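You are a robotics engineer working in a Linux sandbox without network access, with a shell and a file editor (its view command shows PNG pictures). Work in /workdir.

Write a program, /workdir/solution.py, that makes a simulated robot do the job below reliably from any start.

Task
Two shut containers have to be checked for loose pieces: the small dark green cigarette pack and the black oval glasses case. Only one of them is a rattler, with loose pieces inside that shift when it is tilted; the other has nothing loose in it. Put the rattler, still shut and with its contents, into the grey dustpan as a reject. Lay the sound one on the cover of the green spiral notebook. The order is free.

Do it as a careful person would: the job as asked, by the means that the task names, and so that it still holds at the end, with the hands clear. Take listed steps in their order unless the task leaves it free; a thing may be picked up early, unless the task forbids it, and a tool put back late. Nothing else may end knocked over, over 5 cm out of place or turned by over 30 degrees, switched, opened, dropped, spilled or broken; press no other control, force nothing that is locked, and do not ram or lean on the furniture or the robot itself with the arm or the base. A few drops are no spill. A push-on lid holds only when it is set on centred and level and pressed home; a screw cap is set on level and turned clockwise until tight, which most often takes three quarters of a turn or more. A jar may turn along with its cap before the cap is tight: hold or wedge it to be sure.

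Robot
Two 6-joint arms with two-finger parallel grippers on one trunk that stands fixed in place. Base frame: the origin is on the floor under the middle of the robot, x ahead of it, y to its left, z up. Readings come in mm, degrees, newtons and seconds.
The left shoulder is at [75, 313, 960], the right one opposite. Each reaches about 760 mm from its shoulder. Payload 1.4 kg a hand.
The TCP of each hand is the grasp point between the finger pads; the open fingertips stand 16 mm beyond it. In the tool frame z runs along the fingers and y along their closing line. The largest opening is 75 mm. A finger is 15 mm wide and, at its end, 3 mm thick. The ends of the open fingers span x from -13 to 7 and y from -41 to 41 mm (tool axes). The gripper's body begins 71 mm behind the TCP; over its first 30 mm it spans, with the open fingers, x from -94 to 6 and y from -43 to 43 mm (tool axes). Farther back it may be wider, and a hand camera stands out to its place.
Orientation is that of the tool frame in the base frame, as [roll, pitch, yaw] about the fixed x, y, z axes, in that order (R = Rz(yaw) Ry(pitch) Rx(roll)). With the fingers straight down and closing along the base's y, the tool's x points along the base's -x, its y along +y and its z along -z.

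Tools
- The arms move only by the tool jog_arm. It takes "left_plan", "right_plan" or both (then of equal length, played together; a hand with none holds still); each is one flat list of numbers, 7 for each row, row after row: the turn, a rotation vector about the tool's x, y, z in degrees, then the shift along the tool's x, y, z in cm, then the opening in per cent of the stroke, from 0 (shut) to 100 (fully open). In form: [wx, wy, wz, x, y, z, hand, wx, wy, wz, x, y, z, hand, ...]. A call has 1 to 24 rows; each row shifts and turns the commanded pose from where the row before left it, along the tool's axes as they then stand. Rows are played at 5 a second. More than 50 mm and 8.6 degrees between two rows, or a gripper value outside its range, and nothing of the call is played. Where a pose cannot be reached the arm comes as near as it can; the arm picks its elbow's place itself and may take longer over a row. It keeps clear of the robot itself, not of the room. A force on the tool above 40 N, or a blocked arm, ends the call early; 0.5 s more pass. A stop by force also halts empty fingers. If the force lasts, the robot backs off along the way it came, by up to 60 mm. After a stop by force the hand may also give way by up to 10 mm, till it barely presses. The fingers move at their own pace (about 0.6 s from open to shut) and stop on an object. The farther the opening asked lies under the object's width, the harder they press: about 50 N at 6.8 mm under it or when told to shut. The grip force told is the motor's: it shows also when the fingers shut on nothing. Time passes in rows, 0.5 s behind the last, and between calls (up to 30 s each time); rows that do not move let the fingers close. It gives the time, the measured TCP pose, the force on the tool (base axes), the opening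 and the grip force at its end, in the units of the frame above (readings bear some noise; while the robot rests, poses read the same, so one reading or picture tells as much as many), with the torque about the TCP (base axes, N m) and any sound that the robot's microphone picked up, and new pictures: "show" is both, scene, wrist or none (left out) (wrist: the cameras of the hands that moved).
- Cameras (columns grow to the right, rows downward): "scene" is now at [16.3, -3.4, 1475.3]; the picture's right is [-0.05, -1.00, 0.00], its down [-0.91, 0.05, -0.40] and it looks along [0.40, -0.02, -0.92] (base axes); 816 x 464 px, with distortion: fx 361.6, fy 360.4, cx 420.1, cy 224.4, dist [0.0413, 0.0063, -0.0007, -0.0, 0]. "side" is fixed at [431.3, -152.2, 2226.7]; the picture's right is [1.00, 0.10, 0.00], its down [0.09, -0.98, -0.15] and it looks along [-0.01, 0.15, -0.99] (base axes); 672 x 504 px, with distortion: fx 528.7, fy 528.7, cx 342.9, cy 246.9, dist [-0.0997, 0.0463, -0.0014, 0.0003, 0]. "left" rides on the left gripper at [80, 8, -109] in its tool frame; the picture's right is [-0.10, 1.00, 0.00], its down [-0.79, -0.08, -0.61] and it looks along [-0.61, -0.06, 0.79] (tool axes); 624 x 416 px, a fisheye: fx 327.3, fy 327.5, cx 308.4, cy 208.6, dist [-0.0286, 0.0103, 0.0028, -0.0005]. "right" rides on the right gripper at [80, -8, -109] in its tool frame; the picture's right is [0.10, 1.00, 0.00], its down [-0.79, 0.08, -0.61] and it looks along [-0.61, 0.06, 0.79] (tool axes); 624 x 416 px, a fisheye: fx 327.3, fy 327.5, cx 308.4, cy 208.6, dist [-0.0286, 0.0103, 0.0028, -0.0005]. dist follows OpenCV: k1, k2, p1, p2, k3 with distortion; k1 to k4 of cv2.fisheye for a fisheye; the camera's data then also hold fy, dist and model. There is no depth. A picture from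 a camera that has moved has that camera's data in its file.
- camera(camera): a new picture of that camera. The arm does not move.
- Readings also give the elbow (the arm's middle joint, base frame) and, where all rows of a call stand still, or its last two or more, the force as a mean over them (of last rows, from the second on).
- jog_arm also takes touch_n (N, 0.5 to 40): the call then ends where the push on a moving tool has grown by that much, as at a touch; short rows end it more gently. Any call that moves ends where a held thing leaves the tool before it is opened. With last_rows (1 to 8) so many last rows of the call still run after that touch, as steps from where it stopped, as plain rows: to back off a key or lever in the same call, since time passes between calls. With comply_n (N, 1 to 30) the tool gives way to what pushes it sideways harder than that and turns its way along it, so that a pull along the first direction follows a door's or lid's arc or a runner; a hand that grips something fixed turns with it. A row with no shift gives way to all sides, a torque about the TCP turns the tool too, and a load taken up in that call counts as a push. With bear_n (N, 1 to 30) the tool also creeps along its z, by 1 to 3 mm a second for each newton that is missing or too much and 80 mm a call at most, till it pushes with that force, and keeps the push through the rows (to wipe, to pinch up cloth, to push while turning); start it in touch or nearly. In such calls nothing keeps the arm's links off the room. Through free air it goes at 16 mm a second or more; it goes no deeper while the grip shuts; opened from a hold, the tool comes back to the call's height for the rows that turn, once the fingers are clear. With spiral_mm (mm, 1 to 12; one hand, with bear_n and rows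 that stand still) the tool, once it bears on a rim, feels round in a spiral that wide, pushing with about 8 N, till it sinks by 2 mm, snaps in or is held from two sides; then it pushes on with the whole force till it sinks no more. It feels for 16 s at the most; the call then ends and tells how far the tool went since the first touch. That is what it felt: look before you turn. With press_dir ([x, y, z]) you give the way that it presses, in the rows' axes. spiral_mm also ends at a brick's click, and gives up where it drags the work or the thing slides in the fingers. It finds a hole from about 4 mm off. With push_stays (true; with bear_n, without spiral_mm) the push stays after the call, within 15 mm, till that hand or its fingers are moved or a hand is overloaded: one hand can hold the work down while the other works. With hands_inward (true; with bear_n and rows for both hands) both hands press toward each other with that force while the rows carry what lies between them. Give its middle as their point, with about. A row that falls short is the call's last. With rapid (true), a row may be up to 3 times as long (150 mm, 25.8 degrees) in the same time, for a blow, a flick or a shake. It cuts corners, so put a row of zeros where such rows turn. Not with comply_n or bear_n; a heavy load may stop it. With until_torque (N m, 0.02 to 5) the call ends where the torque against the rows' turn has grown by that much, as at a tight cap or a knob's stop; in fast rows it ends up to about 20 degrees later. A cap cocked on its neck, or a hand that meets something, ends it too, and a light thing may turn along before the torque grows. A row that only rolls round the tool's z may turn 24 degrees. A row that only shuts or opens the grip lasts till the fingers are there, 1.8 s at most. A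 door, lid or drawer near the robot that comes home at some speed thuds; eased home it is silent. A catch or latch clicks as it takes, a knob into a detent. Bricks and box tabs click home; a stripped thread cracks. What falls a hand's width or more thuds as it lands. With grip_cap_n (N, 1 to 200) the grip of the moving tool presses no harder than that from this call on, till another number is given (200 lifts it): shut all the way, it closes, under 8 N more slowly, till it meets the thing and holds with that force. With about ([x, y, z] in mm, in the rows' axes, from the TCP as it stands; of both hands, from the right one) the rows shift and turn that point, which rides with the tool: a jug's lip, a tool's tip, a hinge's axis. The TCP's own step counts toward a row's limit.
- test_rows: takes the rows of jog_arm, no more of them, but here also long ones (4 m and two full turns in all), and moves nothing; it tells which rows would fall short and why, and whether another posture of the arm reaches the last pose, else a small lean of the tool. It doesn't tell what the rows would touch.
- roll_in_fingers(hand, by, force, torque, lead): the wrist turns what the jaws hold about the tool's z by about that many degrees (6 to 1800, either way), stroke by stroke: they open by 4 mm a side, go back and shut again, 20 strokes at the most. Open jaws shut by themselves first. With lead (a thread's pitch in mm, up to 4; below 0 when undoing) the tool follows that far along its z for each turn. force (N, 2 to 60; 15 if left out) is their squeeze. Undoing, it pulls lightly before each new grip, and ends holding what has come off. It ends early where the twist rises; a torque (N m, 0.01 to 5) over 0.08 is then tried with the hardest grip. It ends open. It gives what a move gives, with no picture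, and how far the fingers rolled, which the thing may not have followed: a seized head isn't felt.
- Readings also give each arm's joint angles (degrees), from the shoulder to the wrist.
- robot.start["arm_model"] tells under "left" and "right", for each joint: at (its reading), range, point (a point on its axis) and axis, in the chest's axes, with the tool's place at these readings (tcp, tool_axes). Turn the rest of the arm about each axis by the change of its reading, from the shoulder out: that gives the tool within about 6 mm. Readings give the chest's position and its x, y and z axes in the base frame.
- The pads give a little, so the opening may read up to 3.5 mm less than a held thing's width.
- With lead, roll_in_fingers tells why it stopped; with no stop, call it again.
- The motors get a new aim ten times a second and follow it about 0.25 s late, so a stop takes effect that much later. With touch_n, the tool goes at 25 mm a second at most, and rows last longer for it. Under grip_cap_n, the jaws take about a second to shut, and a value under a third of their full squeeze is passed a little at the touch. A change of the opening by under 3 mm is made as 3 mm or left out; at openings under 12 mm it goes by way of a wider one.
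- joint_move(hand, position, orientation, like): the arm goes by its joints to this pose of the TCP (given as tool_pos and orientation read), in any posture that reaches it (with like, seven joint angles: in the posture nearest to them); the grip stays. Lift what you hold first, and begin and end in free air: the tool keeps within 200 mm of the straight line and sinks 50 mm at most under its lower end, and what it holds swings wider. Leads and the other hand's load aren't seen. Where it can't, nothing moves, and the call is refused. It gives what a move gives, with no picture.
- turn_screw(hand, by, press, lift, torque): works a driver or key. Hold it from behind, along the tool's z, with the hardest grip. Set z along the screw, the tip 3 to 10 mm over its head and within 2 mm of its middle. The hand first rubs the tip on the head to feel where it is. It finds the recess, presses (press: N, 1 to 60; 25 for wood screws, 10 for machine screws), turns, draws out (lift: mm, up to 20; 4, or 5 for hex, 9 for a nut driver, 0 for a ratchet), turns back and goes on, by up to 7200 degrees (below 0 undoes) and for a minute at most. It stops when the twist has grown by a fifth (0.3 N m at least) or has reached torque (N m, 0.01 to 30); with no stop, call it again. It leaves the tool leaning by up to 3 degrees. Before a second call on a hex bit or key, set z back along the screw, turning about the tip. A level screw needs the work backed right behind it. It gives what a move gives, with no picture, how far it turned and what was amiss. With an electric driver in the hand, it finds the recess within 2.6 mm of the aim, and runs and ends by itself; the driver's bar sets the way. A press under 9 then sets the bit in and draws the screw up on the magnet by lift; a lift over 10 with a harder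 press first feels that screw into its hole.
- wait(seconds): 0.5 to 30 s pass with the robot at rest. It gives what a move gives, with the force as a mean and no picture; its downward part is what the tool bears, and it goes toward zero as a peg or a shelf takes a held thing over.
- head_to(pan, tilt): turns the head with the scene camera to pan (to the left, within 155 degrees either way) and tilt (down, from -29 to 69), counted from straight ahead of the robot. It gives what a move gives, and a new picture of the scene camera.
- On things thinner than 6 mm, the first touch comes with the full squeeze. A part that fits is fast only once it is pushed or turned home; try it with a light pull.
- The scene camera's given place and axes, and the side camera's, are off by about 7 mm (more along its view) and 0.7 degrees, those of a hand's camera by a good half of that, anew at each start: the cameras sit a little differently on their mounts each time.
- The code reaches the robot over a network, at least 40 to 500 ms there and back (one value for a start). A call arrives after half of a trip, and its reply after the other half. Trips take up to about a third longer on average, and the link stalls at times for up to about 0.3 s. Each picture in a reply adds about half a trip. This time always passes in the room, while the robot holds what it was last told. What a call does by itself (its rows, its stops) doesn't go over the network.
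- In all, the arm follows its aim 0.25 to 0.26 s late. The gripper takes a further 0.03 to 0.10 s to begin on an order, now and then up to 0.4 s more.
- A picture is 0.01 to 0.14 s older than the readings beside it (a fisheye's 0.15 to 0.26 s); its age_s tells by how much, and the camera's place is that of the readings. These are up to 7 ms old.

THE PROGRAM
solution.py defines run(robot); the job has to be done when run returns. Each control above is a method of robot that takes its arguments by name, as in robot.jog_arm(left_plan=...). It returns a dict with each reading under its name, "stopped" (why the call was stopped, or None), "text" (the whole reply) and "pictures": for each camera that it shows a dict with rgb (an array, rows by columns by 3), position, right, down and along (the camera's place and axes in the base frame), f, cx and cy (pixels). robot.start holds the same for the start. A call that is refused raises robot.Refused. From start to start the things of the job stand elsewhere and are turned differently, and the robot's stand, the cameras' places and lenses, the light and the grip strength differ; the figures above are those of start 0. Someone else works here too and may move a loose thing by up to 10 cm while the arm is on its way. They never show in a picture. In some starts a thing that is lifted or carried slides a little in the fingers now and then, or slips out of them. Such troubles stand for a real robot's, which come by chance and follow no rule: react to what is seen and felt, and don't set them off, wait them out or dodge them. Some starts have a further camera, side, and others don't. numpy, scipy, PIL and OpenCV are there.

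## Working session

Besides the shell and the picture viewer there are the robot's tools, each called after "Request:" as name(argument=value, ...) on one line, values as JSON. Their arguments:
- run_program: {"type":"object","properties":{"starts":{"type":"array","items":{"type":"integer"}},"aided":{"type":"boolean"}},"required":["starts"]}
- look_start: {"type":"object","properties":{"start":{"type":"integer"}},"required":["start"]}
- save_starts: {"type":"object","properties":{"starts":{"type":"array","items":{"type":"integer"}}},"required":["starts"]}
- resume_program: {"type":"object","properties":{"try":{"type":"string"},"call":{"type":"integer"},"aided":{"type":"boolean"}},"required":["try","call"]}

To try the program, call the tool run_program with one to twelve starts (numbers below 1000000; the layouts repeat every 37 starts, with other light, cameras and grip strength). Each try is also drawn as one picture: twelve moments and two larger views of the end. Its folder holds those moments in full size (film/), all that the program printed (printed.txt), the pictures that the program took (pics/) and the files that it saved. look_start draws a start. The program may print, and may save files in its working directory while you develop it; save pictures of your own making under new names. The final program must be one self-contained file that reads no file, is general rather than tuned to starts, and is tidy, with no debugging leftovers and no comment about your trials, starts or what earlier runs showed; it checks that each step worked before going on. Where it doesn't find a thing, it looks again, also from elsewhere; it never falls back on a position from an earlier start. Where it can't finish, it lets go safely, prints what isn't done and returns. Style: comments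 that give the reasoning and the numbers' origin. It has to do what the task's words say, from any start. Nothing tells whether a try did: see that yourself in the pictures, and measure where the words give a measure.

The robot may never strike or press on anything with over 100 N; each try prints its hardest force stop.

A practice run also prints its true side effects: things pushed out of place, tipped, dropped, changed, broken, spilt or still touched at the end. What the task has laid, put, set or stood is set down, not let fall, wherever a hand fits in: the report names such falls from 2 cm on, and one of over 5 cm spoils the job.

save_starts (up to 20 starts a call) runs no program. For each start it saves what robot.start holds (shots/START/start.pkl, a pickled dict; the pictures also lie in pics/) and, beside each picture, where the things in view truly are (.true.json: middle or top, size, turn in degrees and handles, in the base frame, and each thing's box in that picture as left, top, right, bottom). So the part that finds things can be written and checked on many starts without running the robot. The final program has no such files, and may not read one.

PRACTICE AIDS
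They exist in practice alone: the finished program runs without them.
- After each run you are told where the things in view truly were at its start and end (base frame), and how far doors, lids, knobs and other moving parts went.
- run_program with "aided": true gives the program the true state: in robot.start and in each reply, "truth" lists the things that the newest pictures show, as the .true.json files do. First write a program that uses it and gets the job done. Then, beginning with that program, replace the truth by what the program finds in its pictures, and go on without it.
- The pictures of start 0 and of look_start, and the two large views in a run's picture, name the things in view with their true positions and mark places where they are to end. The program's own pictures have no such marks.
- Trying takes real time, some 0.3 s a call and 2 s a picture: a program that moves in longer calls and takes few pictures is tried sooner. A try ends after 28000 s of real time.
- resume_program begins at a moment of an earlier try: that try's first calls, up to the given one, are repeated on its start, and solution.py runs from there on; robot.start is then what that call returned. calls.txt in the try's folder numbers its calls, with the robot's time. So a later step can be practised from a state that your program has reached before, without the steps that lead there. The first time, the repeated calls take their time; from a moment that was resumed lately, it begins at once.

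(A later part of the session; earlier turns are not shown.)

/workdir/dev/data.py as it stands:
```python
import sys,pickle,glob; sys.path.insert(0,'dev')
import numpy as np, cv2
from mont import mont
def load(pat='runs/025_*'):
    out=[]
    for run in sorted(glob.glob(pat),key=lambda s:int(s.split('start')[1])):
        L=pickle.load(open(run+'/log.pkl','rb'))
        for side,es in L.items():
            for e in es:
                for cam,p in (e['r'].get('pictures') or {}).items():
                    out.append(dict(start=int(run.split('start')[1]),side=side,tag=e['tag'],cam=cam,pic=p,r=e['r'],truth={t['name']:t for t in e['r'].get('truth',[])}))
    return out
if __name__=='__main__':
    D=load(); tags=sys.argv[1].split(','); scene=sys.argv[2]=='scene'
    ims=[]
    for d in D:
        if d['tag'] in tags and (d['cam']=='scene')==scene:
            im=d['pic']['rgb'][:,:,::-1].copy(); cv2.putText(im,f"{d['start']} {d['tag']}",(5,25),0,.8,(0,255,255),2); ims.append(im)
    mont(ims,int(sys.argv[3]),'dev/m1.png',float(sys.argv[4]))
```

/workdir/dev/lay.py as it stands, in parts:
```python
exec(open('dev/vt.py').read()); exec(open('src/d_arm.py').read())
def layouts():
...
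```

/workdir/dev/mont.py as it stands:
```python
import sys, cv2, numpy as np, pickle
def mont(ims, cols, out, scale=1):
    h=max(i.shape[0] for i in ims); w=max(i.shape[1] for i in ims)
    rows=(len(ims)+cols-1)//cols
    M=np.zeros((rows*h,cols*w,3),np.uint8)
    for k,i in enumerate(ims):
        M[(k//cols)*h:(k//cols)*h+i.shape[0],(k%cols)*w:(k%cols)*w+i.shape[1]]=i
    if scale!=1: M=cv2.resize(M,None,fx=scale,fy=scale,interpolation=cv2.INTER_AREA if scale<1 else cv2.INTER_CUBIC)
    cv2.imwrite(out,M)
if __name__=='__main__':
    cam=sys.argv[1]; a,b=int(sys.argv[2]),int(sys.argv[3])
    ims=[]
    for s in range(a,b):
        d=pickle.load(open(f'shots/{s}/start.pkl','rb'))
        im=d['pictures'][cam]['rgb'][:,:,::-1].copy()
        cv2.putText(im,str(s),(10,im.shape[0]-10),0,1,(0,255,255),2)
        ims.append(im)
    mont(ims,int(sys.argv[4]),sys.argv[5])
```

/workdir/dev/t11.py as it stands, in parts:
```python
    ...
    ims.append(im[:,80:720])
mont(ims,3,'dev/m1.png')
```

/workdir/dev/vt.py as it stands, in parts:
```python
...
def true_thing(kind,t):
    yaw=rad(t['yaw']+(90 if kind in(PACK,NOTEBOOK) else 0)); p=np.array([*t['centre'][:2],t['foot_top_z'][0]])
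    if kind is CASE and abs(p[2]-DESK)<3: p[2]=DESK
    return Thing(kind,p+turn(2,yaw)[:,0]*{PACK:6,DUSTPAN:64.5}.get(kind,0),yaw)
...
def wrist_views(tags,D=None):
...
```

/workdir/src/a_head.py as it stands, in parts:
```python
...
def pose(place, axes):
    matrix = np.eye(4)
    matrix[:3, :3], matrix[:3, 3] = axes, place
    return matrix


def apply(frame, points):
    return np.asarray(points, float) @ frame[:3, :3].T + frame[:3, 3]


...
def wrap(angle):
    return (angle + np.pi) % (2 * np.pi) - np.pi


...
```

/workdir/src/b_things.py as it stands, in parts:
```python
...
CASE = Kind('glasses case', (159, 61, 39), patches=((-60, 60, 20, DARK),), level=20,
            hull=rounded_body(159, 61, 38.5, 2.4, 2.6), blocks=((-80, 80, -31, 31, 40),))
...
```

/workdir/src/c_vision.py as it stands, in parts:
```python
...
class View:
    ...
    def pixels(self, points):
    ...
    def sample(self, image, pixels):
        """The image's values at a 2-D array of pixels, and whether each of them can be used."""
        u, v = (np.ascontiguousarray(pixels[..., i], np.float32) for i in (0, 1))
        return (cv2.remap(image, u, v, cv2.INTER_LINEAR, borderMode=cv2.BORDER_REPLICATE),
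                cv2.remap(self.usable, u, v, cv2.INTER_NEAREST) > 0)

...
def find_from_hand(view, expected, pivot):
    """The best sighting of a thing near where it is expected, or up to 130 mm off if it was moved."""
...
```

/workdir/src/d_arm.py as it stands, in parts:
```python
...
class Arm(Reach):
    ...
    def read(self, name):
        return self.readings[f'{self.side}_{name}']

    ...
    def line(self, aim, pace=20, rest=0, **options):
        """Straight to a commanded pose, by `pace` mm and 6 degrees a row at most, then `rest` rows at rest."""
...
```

View /workdir/runs/030_start19/film.png

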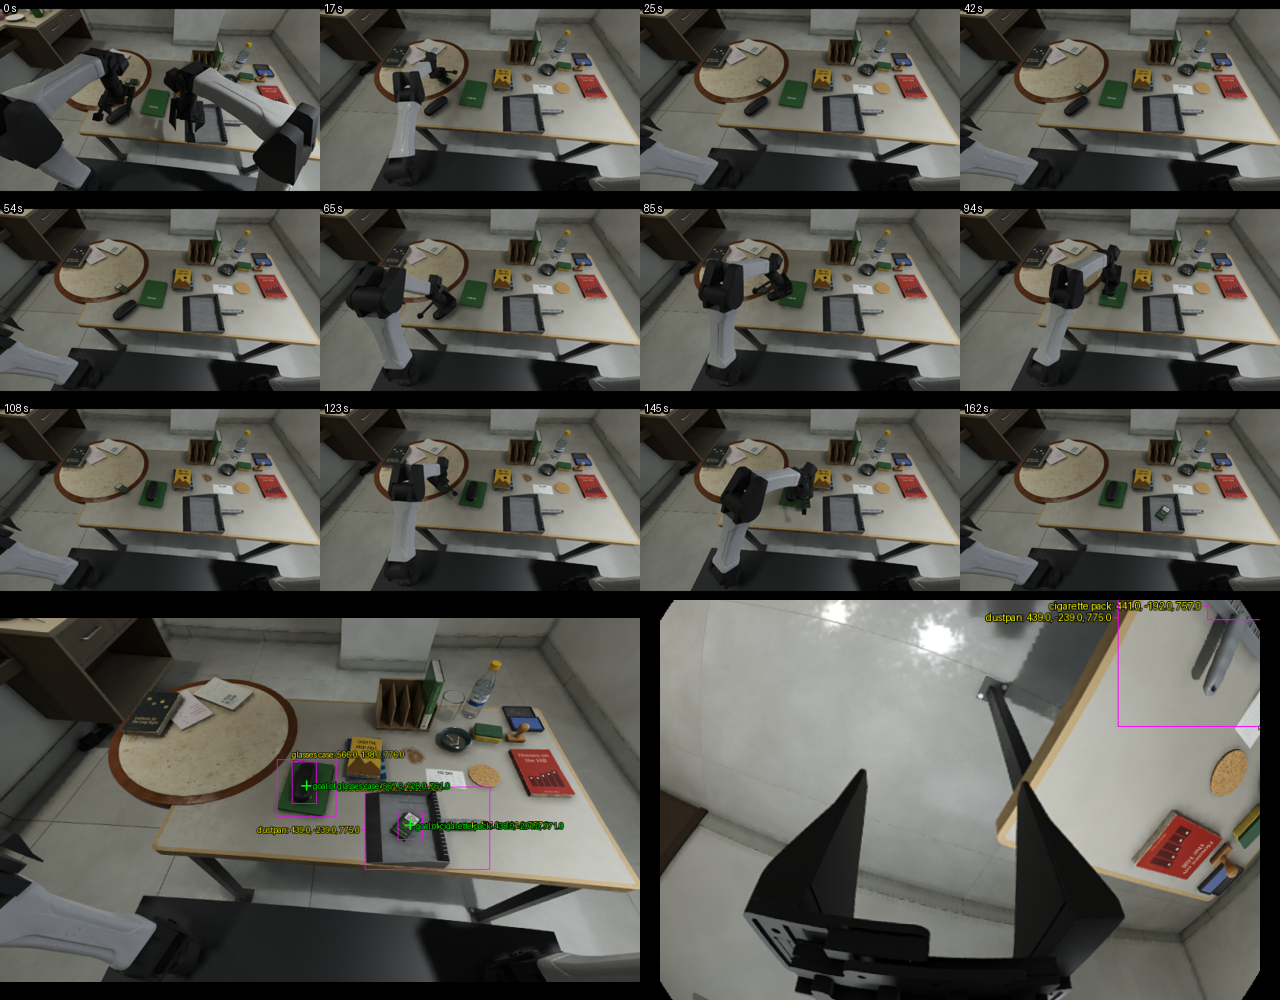

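```bash
cd /workdir && cut -c1-150 runs/030_start5/trace.txt | grep -v "see notebook\|see dustpan" | awk 'NR<=135'
```

```text
== survey
1 l t1.8 n6 at[148 566 1005] err[1 -1 1] e88 F[-2 -5 -3] w75.0 g0  
2 r t4.4 n10 at[147 -569 999] err[-0 -2 -4] e88 F[4 -5 2] w75.0 g0  
   see pack [628 282 743] -17 q0.96 s1.00 [0.0 0.0] TRUE [613 287 753] -107.0 t0
   see case [332 194 743] 165 q1.00 s1.00 [0.0 0.0] TRUE [321 196 763] -15.0 t1
== pick_up case [332 194 743] 165
4 l t9.5 n8 at[284 205 864] err[3 -2 -1] e140 F[3 0 -0] w75.0 g0  
   see case [320 199 735] 168 q0.94 s0.89 [-0.1 -3.1] TRUE [321 196 763] -15.0 t1
5 l t11.0 n4 at[302 206 816] err[1 0 1] e140 F[0 -1 4] w75.0 g0  
   see case [384 248 730] 164 q0.88 s0.82 [1.0 -0.6] TRUE [384 239 763] -18.0 t0
!! pick_up the glasses case has been moved
== recover
6 l t12.4 n3 at[302 206 816] err[1 0 1] e140 F[-1 -0 2] w75.0 g0  
7 l t13.5 n3 at[298 208 858] err[-3 2 -4] e135 F[0 0 -4] w75.0 g0  
== survey
8 l t15.5 n7 at[147 568 999] err[-0 0 -5] e89 F[-2 -6 -4] w75.0 g0  
   see pack [628 282 743] -17 q0.96 s1.00 [0.0 0.0] TRUE [613 287 753] -107.0 t0
   see case [394 236 743] 162 q0.97 s1.00 [0.0 0.0] TRUE [384 239 763] -18.0 t0
== pick_up case [383 241 735] 162
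10 l t20.3 n8 at[334 256 855] err[0 -1 -1] e134 F[2 -1 1] w75.0 g0  
   see case [383 239 734] 164 q0.95 s1.00 [0.4 -2.1] TRUE [384 239 763] -18.0 t0
11 l t21.8 n4 at[360 247 814] err[-4 1 -1] e130 F[-2 1 -0] w75.0 g0  
   see case [383 238 737] 164 q0.89 s1.00 [-0.1 -2.1] TRUE [384 239 763] -18.0 t0
12 l t23.3 n3 at[375 240 788] err[-4 1 1] e129 F[-3 1 2] w75.0 g0  
   see case [383 238 738] 164 q0.80 s0.96 [-0.3 -2.3] TRUE [384 239 763] -18.0 t0
13 l t24.8 n4 at[386 237 762] err[-2 0 2] e128 F[-4 1 2] w75.0 g0  
14 l t27.2 n3 at[387 237 762] err[-0 -0 1] e127 F[-2 1 1] w54.5 g22  
!! pick_up the fingers missed the glasses case
== recover
15 l t28.6 n3 at[388 238 762] err[0 0 2] e127 F[-1 0 2] w75.0 g0  
16 l t30.3 n6 at[386 239 857] err[-2 2 -5] e119 F[0 -0 -2] w75.0 g0  
== survey
17 l t32.5 n8 at[148 565 1003] err[1 -2 -0] e89 F[-1 -6 -4] w75.0 g0  
   see pack [628 282 743] -17 q0.96 s1.00 [0.0 0.0] TRUE [613 287 753] -107.0 t0
   see case [402 246 743] 165 q0.97 s1.00 [0.0 0.0] TRUE [392 249 763] -15.0 t1
== pick_up case [391 249 734] 165
19 l t37.2 n8 at[343 262 852] err[2 -0 -3] e132 F[4 -0 1] w75.0 g0  
   see case [392 249 734] 167 q0.95 s1.00 [0.4 -2.6] TRUE [392 249 763] -15.0 t1
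20 l t38.8 n4 at[369 254 816] err[-4 1 -1] e128 F[-6 1 1] w75.0 g0  
   see case [392 248 735] 167 q0.94 s1.00 [-0.2 -2.7] TRUE [392 249 763] -15.0 t1
21 l t40.1 n3 at[386 249 786] err[-1 0 1] e126 F[-3 0 2] w75.0 g0  
   see case [391 247 737] 167 q0.80 s0.93 [-0.4 -3.0] TRUE [392 249 763] -15.0 t1
22 l t41.7 n4 at[391 248 761] err[-2 1 1] e125 F[-5 2 3] w75.0 g0  
23 l t43.9 n3 at[393 247 760] err[0 0 0] e125 F[-2 1 1] w59.5 g25  
24 l t45.4 n5 at[388 249 831] err[-5 2 -9] e120 F[-0 -0 -4] w59.5 g25  
== signs_of_loose_pieces
25 l t48.1 n10 at[471 146 836] err[-1 2 0] e82 F[-6 3 -2] w59.1 g26  
26 l t52.9 n21 at[469 147 836] err[-3 3 0] e82 F[-5 1 -0] w59.1 g26  
27 l t57.3 n19 at[470 144 835] err[-2 1 -0] e82 F[-4 1 0] w58.8 g28  
28 l t62.0 n21 at[468 145 836] err[-4 2 0] e83 F[-5 2 -0] w58.6 g27  
29 l t66.4 n19 at[469 144 837] err[-3 1 1] e82 F[-5 2 -0] w58.6 g27  
  -> 0.25
== set_down case [526 74 747] 180
30 l t70.0 n13 at[526 76 840] err[-1 2 1] e51 F[-2 2 0] w58.6 g28  
32 l t71.5 n4 at[530 74 800] err[1 2 5] e56 F[1 0 1] w58.6 g28  
34 l t72.3 n1 at[529 74 795] err[3 1 9] e58 F[9 -3 2] w58.8 g28  
35 l t73.1 n1 at[530 74 794] err[6 1 17] e57 F[0 -1 5] w58.8 g28  
36 l t73.8 n1 at[530 74 792] err[6 1 24] e57 F[-7 4 7] w58.8 g28  
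37 l t74.6 n1 at[530 73 792] err[6 -0 33] e57 F[-10 5 10] w58.8 g28  
!! set_down the glasses case did not come to rest at the height of its place
== recover
38 l t75.7 n3 at[522 78 799] err[-3 5 -6] e55 F[1 0 -3] w58.8 g27  
== set_down case [391 247 737] 167
39 l t77.9 n8 at[391 246 826] err[-2 -1 -3] e119 F[4 -1 -3] w58.8 g28  
40 l t79.3 n4 at[394 248 792] err[-1 -1 2] e124 F[0 -1 0] w58.8 g28  
41 l t80.1 n1 at[388 249 779] err[-6 1 -1] e124 F[-3 0 -0] w58.8 g27  
42 l t80.8 n1 at[399 247 777] err[-0 0 6] e124 F[1 1 4] w58.8 g28  
43 l t81.6 n1 at[399 246 777] err[-0 -0 15] e124 F[-4 0 14] w58.8 g27  
44 l t82.3 n1 at[410 245 775] err[11 -1 22] e124 F[-5 1 16] w58.8 g28  
45 l t83.3 n2 at[410 245 776] err[11 -1 2] e124 F[2 -1 -1] w58.8 g28  
46 l t84.7 n3 at[402 247 774] err[3 0 0] e124 F[-0 -0 -1] w74.8 g0  
47 l t86.2 n5 at[397 248 858] err[-2 2 -6] e116 F[-4 1 -2] w74.8 g0  
== survey
48 l t88.4 n8 at[151 567 1001] err[4 -1 -2] e88 F[-0 -3 -4] w74.8 g0  
   see pack [628 282 743] -17 q0.97 s1.00 [0.0 0.0] TRUE [613 287 753] -107.0 t0
   see case [423 240 743] 165 q0.91 s1.00 [0.0 0.0] TRUE [413 242 763] -16.0 t15
== pick_up case [413 242 734] 165
50 l t93.1 n8 at[364 255 857] err[0 -0 2] e127 F[3 -1 0] w74.8 g0  
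   see case [410 241 733] 167 q0.95 s1.00 [-0.6 -1.3] TRUE [413 242 763] -16.0 t15
51 l t94.6 n4 at[388 245 812] err[-3 0 2] e124 F[-2 2 1] w74.8 g0  
   see case [411 241 735] 167 q0.87 s1.00 [-1.0 -1.7] TRUE [413 242 763] -16.0 t15
52 l t95.9 n3 at[403 242 784] err[-3 -0 2] e122 F[-2 1 1] w74.8 g0  
   see case [412 242 737] 167 q0.78 s1.00 [-1.1 -2.3] TRUE [413 242 763] -16.0 t15
53 l t97.5 n4 at[412 241 761] err[-3 -2 3] e120 F[-3 0 1] w74.8 g0  
54 l t99.6 n3 at[416 239 762] err[1 -3 4] e120 F[-0 -1 3] w53.0 g21  
!! pick_up the fingers missed the glasses case
== recover
55 l t101.0 n3 at[416 241 762] err[1 -1 4] e120 F[-0 0 2] w75.0 g0  
56 l t102.8 n6 at[412 243 853] err[-2 0 -6] e112 F[-0 -1 -2] w75.0 g0  
== survey
57 l t104.9 n8 at[149 568 997] err[2 0 -7] e88 F[1 -1 -4] w75.0 g0  
   see pack [628 282 743] -17 q0.96 s1.00 [0.0 0.0] TRUE [613 287 753] -107.0 t0
   see case [430 243 743] 165 q0.91 s1.00 [0.0 0.0] TRUE [420 245 763] -16.0 t15
== pick_up case [417 243 733] 165
59 l t109.6 n8 at[372 255 856] err[5 -2 3] e126 F[1 -1 1] w75.0 g0  
   see case [417 243 733] 167 q0.93 s1.00 [-0.7 -1.3] TRUE [420 245 763] -16.0 t15
60 l t111.2 n4 at[392 250 811] err[-2 2 1] e123 F[-3 0 1] w75.0 g0  
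   see case [419 244 735] 168 q0.81 s1.00 [-0.9 -1.5] TRUE [420 245 763] -16.0 t15
61 l t112.5 n3 at[410 245 785] err[-2 2 1] e120 F[-3 0 1] w75.0 g0  
   see case [419 244 737] 167 q0.75 s1.00 [-1.0 -2.3] TRUE [420 245 763] -16.0 t15
62 l t114.0 n4 at[420 242 762] err[-1 -1 3] e118 F[-2 1 2] w75.0 g0  
63 l t116.0 n3 at[421 242 762] err[0 -1 3] e118 F[-3 1 5] w54.3 g22  
!! pick_up the fingers missed the glasses case
== recover
64 l t117.4 n3 at[421 242 762] err[0 -1 3] e118 F[-3 -0 2] w75.0 g0  
65 l t119.2 n6 at[419 243 854] err[-2 0 -6] e111 F[0 1 -2] w75.0 g0  
== survey
66 l t121.3 n8 at[150 569 1000] err[3 1 -4] e88 F[1 0 -1] w75.0 g0  
   see pack [628 282 743] -17 q0.96 s1.00 [0.0 0.0] TRUE [613 287 753] -107.0 t0
   see case [433 244 743] 168 q0.92 s1.00 [0.0 0.0] TRUE [423 246 763] -13.0 t15
== pick_up case [420 245 733] 168
68 l t126.0 n8 at[373 255 854] err[3 -0 -0] e126 F[2 -1 1] w75.0 g0  
   see case [421 246 733] 171 q0.90 s1.00 [-0.4 -1.8] TRUE [423 246 763] -13.0 t15
69 l t127.5 n4 at[397 250 814] err[-2 1 0] e121 F[-3 2 2] w75.0 g0  
   see case [422 245 735] 171 q0.83 s1.00 [-0.8 -1.8] TRUE [423 246 763] -13.0 t15
70 l t128.8 n3 at[413 248 785] err[-3 2 0] e120 F[-3 1 0] w75.0 g0  
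   see case [422 246 737] 171 q0.80 s1.00 [-0.8 -2.3] TRUE [423 246 763] -13.0 t15
71 l t130.3 n4 at[424 244 762] err[-1 -0 2] e118 F[-6 0 0] w75.0 g0  
72 l t132.3 n3 at[426 242 762] err[1 -2 3] e118 F[1 0 0] w53.3 g22  
!! pick_up the fingers missed the glasses case
== recover
73 l t133.7 n3 at[426 243 762] err[1 -1 3] e118 F[0 1 1] w75.0 g0  
74 l t135.4 n6 at[424 245 856] err[-1 1 -5] e109 F[-1 0 -2] w75.0 g0  
== survey
75 l t137.8 n8 at[148 568 1001] err[1 1 -3] e88 F[-1 -4 -4] w75.0 g0  
   see pack [628 282 743] -17 q0.96 s1.00 [0.0 0.0] TRUE [613 287 753] -107.0 t0
   see case [437 248 743] 171 q0.91 s1.00 [0.0 0.0] TRUE [427 250 763] -10.0 t15
== pick_up case [425 250 733] 171
77 l t142.6 n8 at[378 258 860] err[4 -1 5] e124 F[2 0 1] w75.0 g0  
   see case [426 249 733] 174 q0.88 s1.00 [-0.7 -2.3] TRUE [427 250 763] -10.0 t15
78 l t144.1 n4 at[401 252 810] err[-3 0 2] e120 F[-3 1 1] w75.0 g0  
   see case [427 250 736] 174 q0.84 s1.00 [-0.9 -2.5] TRUE [427 250 763] -10.0 t15
79 l t145.4 n3 at[418 250 786] err[-3 -0 2] e117 F[-2 1 0] w75.0 g0  
   see case [426 250 737] 173 q0.77 s0.97 [-0.8 -2.8] TRUE [427 250 763] -10.0 t15
80 l t146.9 n4 at[428 248 761] err[-1 -2 3] e116 F[-2 -1 2] w75.0 g0  
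```

```bash
cd /workdir && ls runs/030_start5/pics | head -40; head -30 runs/030_start5/calls.txt | cut -c1-200; cat > dev/lp.py <<'E'
# montage of logged pictures: lp.py RUN n1 n2 ...
import sys,pickle; sys.path.insert(0,'dev')
from mont import *
L=pickle.load(open(f'runs/{sys.argv[1]}/log.pkl','rb')); ims=[]
for n in map(int,sys.argv[2:]):
    for e in L:
        if e['n']==n:
            for c,p in (e['r'].get('pictures') or {}).items():
                im=np.ascontiguousarray(p['rgb'][:,:,::-1]); im=cv2.LUT(im,np.uint8(255*(np.arange(256)/255)**.7))
                if c=='scene': im=np.ascontiguousarray(im[:416,96:720])
                cv2.putText(im,f'{n} {c}',(5,400),0,.7,(0,255,255),2); ims.append(im)
mont(ims,3 if len(ims)>4 else 2,'dev/m1.png')
E
python dev/lp.py 030_start5 13 22 30 32 53 40
```

```text
000_left.json
000_left.png
000_right.json
000_right.png
000_scene.json
000_scene.png
000_side.json
000_side.png
003_scene.json
003_scene.png
004_left.json
004_left.png
005_left.json
005_left.png
010_scene.json
010_scene.png
011_left.json
011_left.png
012_left.json
012_left.png
014_left.json
014_left.png
015_left.json
015_left.png
022_scene.json
022_scene.png
023_left.json
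023_left.png
024_left.json
024_left.png
026_left.json
026_left.png
027_left.json
027_left.png
038_left.json
038_left.png
040_scene.json
040_scene.png
041_left.json
041_left.png
1 1.8 s jog_arm
2 4.4 s jog_arm
3 5.6 s head_to
4 9.5 s jog_arm
5 11.0 s jog_arm
6 12.4 s jog_arm
7 13.5 s jog_arm
8 15.5 s jog_arm
9 16.5 s head_to
10 20.3 s jog_arm
11 21.8 s jog_arm
12 23.3 s jog_arm
13 24.8 s jog_arm
14 27.2 s jog_arm
15 28.6 s jog_arm
16 30.3 s jog_arm
17 32.5 s jog_arm
18 33.5 s head_to
19 37.2 s jog_arm
20 38.8 s jog_arm
21 40.1 s jog_arm
22 41.7 s jog_arm
23 43.9 s jog_arm
24 45.4 s jog_arm
25 48.1 s jog_arm
26 52.9 s jog_arm
27 57.3 s jog_arm
28 62.0 s jog_arm
29 66.4 s jog_arm
30 70.0 s jog_arm
```

View /workdir/dev/m1.png

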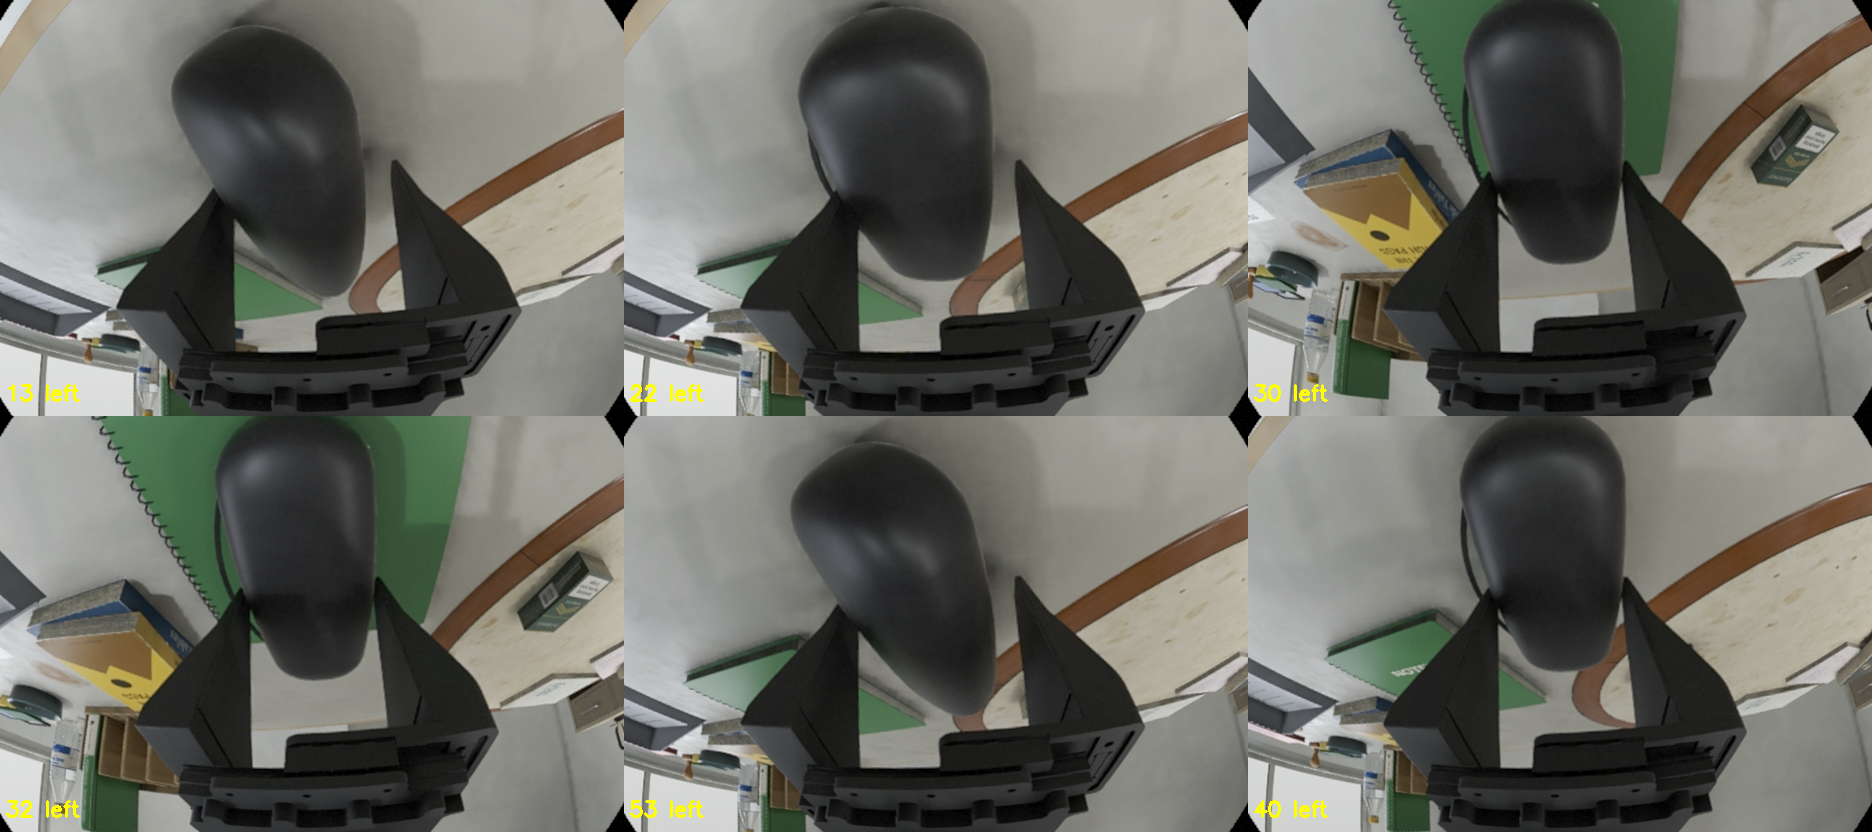

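```bash
cd /workdir && cat > dev/held.py <<'E'
import sys,pickle,numpy as np
from scipy.spatial.transform import Rotation as R
np.set_printoptions(precision=1,suppress=True,linewidth=200)
L=pickle.load(open(f'runs/{sys.argv[1]}/log.pkl','rb')); a,b=map(int,sys.argv[2:4]); name=sys.argv[4]
for e in L:
    r=e['r']
    if a<=e['n']<=b and 'side' in e:
        s=e['side']; M=R.from_euler('xyz',r[s+'_orientation'],degrees=True).as_matrix()
        t=[x for x in r.get('truth') or [] if name in x['name'] and 'lid' not in x['name']]
        print(e['n'],round(r['time_s'],1),bool(r.get('pictures')),r[s+'_width'],r[s+'_grasp_force'],*([np.array(t[0]['centre']),'in tool',M.T@(np.array(t[0]['centre'])-r[s+'_tool_pos']),t[0]['yaw'],t[0]['tilt']] if t else []))
E
python dev/held.py 030_start5 21 47 case; python dev/held.py 030_start19 29 51 case;  python dev/held.py 030_start19 56 68 pack; python - <<'E'
import pickle
L=pickle.load(open('/workdir/runs/030_start19/log.pkl','rb'))
print([t for t in L[21]['r']['truth'] if 'case' in t['name']]); print(L[67]['r']['text'])
E
```

```text
21 40.1 True 75.0 0.0 [392. 249. 763.] in tool [ 1.2  1.3 23.9] -15.0 1
22 41.7 True 75.0 0.0 [390. 243. 763.] in tool [-0.7 -5.4 -2.3] -14.0 15
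23 43.9 False 59.5 24.9 [393. 248. 763.] in tool [-0.7  0.8 -3.2] -13.0 13
24 45.4 False 59.5 25.4 [387. 249. 833.] in tool [ 0.5 -0.  -2.3] -13.0 13
25 48.1 False 59.1 25.8 [472. 143. 834.] in tool [-2.1  1.4  2.2] -90.0 13
26 52.9 False 59.1 26.1 [471. 144. 835.] in tool [-2.2  2.   1.6] -91.0 13
27 57.3 False 58.8 28.5 [472. 140. 828.] in tool [-1.8  1.9  7.9] -92.0 12
28 62.0 False 58.6 27.1 [471. 139. 818.] in tool [-0.4  2.9 18.4] -93.0 12
29 66.4 False 58.6 27.4 [472. 138. 820.] in tool [-1.   3.1 17.9] -93.0 12
30 70.0 True 58.6 27.5 [526.  72. 823.] in tool [ 4.9 -4.1 16.6] -3.0 9
32 71.5 True 58.6 27.5 [530.  70. 783.] in tool [ 5.1 -3.7 16.2] -3.0 10
34 72.3 False 58.8 27.8 [530.  70. 778.] in tool [ 4.3 -3.7 16.5] -3.0 9
35 73.1 False 58.8 27.7 [530.  70. 777.] in tool [ 5.1 -3.9 15.7] -3.0 9
36 73.8 False 58.8 27.8 [531.  70. 776.] in tool [ 4.4 -3.7 15.6] -3.0 9
37 74.6 False 58.8 27.8 [531.  70. 776.] in tool [ 4.3 -3.  15. ] -3.0 9
38 75.7 False 58.8 27.3 [521.  75. 781.] in tool [ 5.3 -3.4 17.2] -3.0 10
39 77.9 True 58.8 28.4 [393. 245. 811.] in tool [ 2.4 -0.9 15.2] -15.0 10
40 79.3 True 58.8 27.7 [396. 246. 778.] in tool [ 1.7 -1.  13.8] -15.0 10
41 80.1 False 58.8 27.0 [391. 248. 765.] in tool [ 1.2 -0.3 14.2] -16.0 10
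42 80.8 False 58.8 27.6 [402. 246. 763.] in tool [ 1.2 -0.  14.3] -16.0 10
43 81.6 False 58.8 27.3 [402. 246. 763.] in tool [ 1.4  0.5 14. ] -16.0 10
44 82.3 False 58.8 27.6 [414. 245. 763.] in tool [ 1.   0.9 12.6] -15.0 11
45 83.3 False 58.8 27.7 [414. 245. 763.] in tool [ 0.6  0.5 13.5] -15.0 11
46 84.7 False 74.8 0.1 [413. 242. 763.] in tool [-7.3 -2.2 14.6] -16.0 15
47 86.2 False 74.8 0.1 [413. 242. 763.] in tool [11.7 -3.  96. ] -16.0 15
29 61.3 True 75.0 0.0 [419. 285. 763.] in tool [ 0.9  3.5 31.8] 143.0 1
30 63.0 True 75.0 0.1 [422. 288. 763.] in tool [1.1 5.5 4.8] 142.0 15
31 65.2 False 59.7 24.6 [420. 285. 763.] in tool [2.1 0.2 5. ] 142.0 9
32 66.9 False 59.7 24.4 [415. 285. 832.] in tool [3.3 0.1 5.9] 142.0 10
33 68.6 False 59.7 24.2 [502. 195. 830.] in tool [ 3.5 -0.3  4.5] 123.0 10
35 75.0 False 59.7 25.3 [501. 195. 830.] in tool [4.6 0.  4.9] 122.0 10
36 79.8 False 59.7 24.7 [500. 194. 829.] in tool [ 4.6 -0.9  5.3] 122.0 10
38 86.2 False 59.7 24.6 [500. 195. 830.] in tool [ 4.9 -0.4  5.1] 122.0 10
39 91.1 False 59.4 23.4 [501. 193. 824.] in tool [ 6.4 -0.4 10.1] 122.0 8
40 93.8 True 59.4 23.3 [562. 133. 837.] in tool [ 5.2  2.7 12.5] 177.0 8
42 95.6 True 59.4 22.9 [565. 132. 797.] in tool [ 4.6  1.9 11.9] 177.0 8
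44 96.8 False 59.4 23.3 [565. 133. 788.] in tool [ 4.4  2.4 12.1] 177.0 7
45 97.7 False 59.4 24.2 [565. 133. 780.] in tool [ 4.1  2.3 12. ] 177.0 7
46 98.6 False 59.5 23.6 [565. 133. 776.] in tool [ 5.1  1.9 11.8] 177.0 7
47 99.5 False 59.5 23.7 [565. 133. 776.] in tool [ 4.9  2.  10.7] 177.0 7
48 100.3 False 59.5 23.3 [565. 133. 776.] in tool [ 4.5  1.1 10.3] 177.0 7
49 101.5 False 59.5 23.3 [566. 133. 776.] in tool [ 3.4  3.1 11.4] 177.0 7
50 103.4 False 75.0 0.0 [566. 138. 776.] in tool [ 4.6  7.1 12.2] 177.0 15
51 105.2 False 75.0 0.1 [566. 138. 776.] in tool [20.6  5.1 72.3] 177.0 15
56 117.3 True 75.0 0.0 [587. 356. 753.] in tool [ 0.6  0.6 45.4] 150.0 0
57 119.1 True 75.0 0.0 [587. 356. 753.] in tool [ 0.4 -0.  17. ] 150.0 0
58 122.7 False 45.4 12.6 [590. 354. 754.] in tool [ 2.6 -1.  15.3] 148.0 0
59 124.3 False 45.4 13.3 [584. 354. 816.] in tool [ 3.6 -1.7 16.7] 148.0 2
60 127.2 False 45.1 11.5 [490.  20. 809.] in tool [ 5.9  2.6 20.4] 92.0 3
62 134.3 False 45.1 10.8 [491.  18. 820.] in tool [ 5.5  3.9 20.7] 92.0 3
63 139.4 False 45.0 10.8 [491.  21. 816.] in tool [ 6.5  3.7 23.5] 92.0 7
65 146.6 False 45.0 10.8 [491.  20. 812.] in tool [ 9.1  3.9 27. ] 92.0 11
66 151.7 False 45.0 11.0 [493.  22. 811.] in tool [ 8.4  4.4 27.6] 92.0 11
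67 155.5 True 16.3 0.0 [ 441. -192.  757.] in tool [49.2 26.9 78.5] 53.0 0
68 160.3 False 75.0 0.1 [ 441. -192.  757.] in tool [ 643.4 -514.5  221.9] 53.0 0
[{'name': 'glasses case', 'centre': [444.0, 346.0, 763.0], 'size': [159.0, 64.0, 40.0], 'yaw': 143.0, 'tilt': 1, 'foot_top_z': [742.0, 784.0]}]
time_s: 155.5
left_tool_pos: [417.3, -206.5, 849.4]
left_orientation: [-180.0, 36.5, 136.3]
left_contact_force: [-5.7, 8.9, -0.5]
left_moment: [-0.01, -0.04, -0.04]
left_width: 16.3
left_grasp_force: 0.0
left_joint angles: [56.1, 66.6, 0.0, 36.3, 41.4, 97.3, 10.0]
left_elbow: [206.0, 81.7, 1064.9]
right_tool_pos: [145.0, -567.4, 1001.9]
right_orientation: [-179.7, 1.6, 107.8]
right_contact_force: [0.2, 0.2, -0.3]
right_moment: [-0.01, 0.03, 0.0]
right_width: 75.0
right_grasp_force: 0.0
right_joint angles: [-72.2, 10.2, 0.0, 88.2, 80.0, 90.3, 0.0]
right_elbow: [80.1, -363.9, 1220.2]
left joints allow a turn about the tool's z of: [130.0, -110.0]
chest position: [0.0, 0.0, 959.9]
chest axes: [[1.0, 0.0, 0.0], [0.0, 1.0, 0.0], [0.0, 0.0, 1.0]]
head pan, tilt: [4.9, 55.0]
stopped in row 8 (left hand): the held thing left the tool; the commanded pose is now the measured one
```

```bash
cd /workdir
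cat > dev/t12.py <<'E'
exec(open('dev/vt.py').read())
W,M=wrist_views(['case1','case2']); ims=[]
for d,v,T in W:
    t=true_thing(CASE,d['truth']['glasses case']); s=find_from_hand(v,t,T[:3,3])
    F=pose(T[:3,3]-s.tilt.T@T[:3,3],s.tilt.T)@s.thing.frame
    g=np.stack(np.meshgrid(np.arange(-100,100,.33),np.arange(55,-55,-.33),[20.]),-1)[:,:,0]
    im=v.sample(np.ascontiguousarray(d['pic']['rgb'][:,:,::-1]),v.pixels(apply(F,g)))[0]
    im=cv2.LUT(im,np.uint8(255*(np.arange(256)/255)**.55))
    for y in(-37.5,37.5): cv2.line(im,(0,int((55-y)/.33)),(30,int((55-y)/.33)),(0,0,255),1)
    cv2.putText(im,'%s %.0f'%(d['start'],np.degrees(wrap(s.thing.yaw-t.yaw))),(5,20),0,.6,(0,255,255),2); ims.append(im)
mont(ims[:12],3,'dev/m1.png')
E
python dev/t12.py
```

```text
(no output)
```

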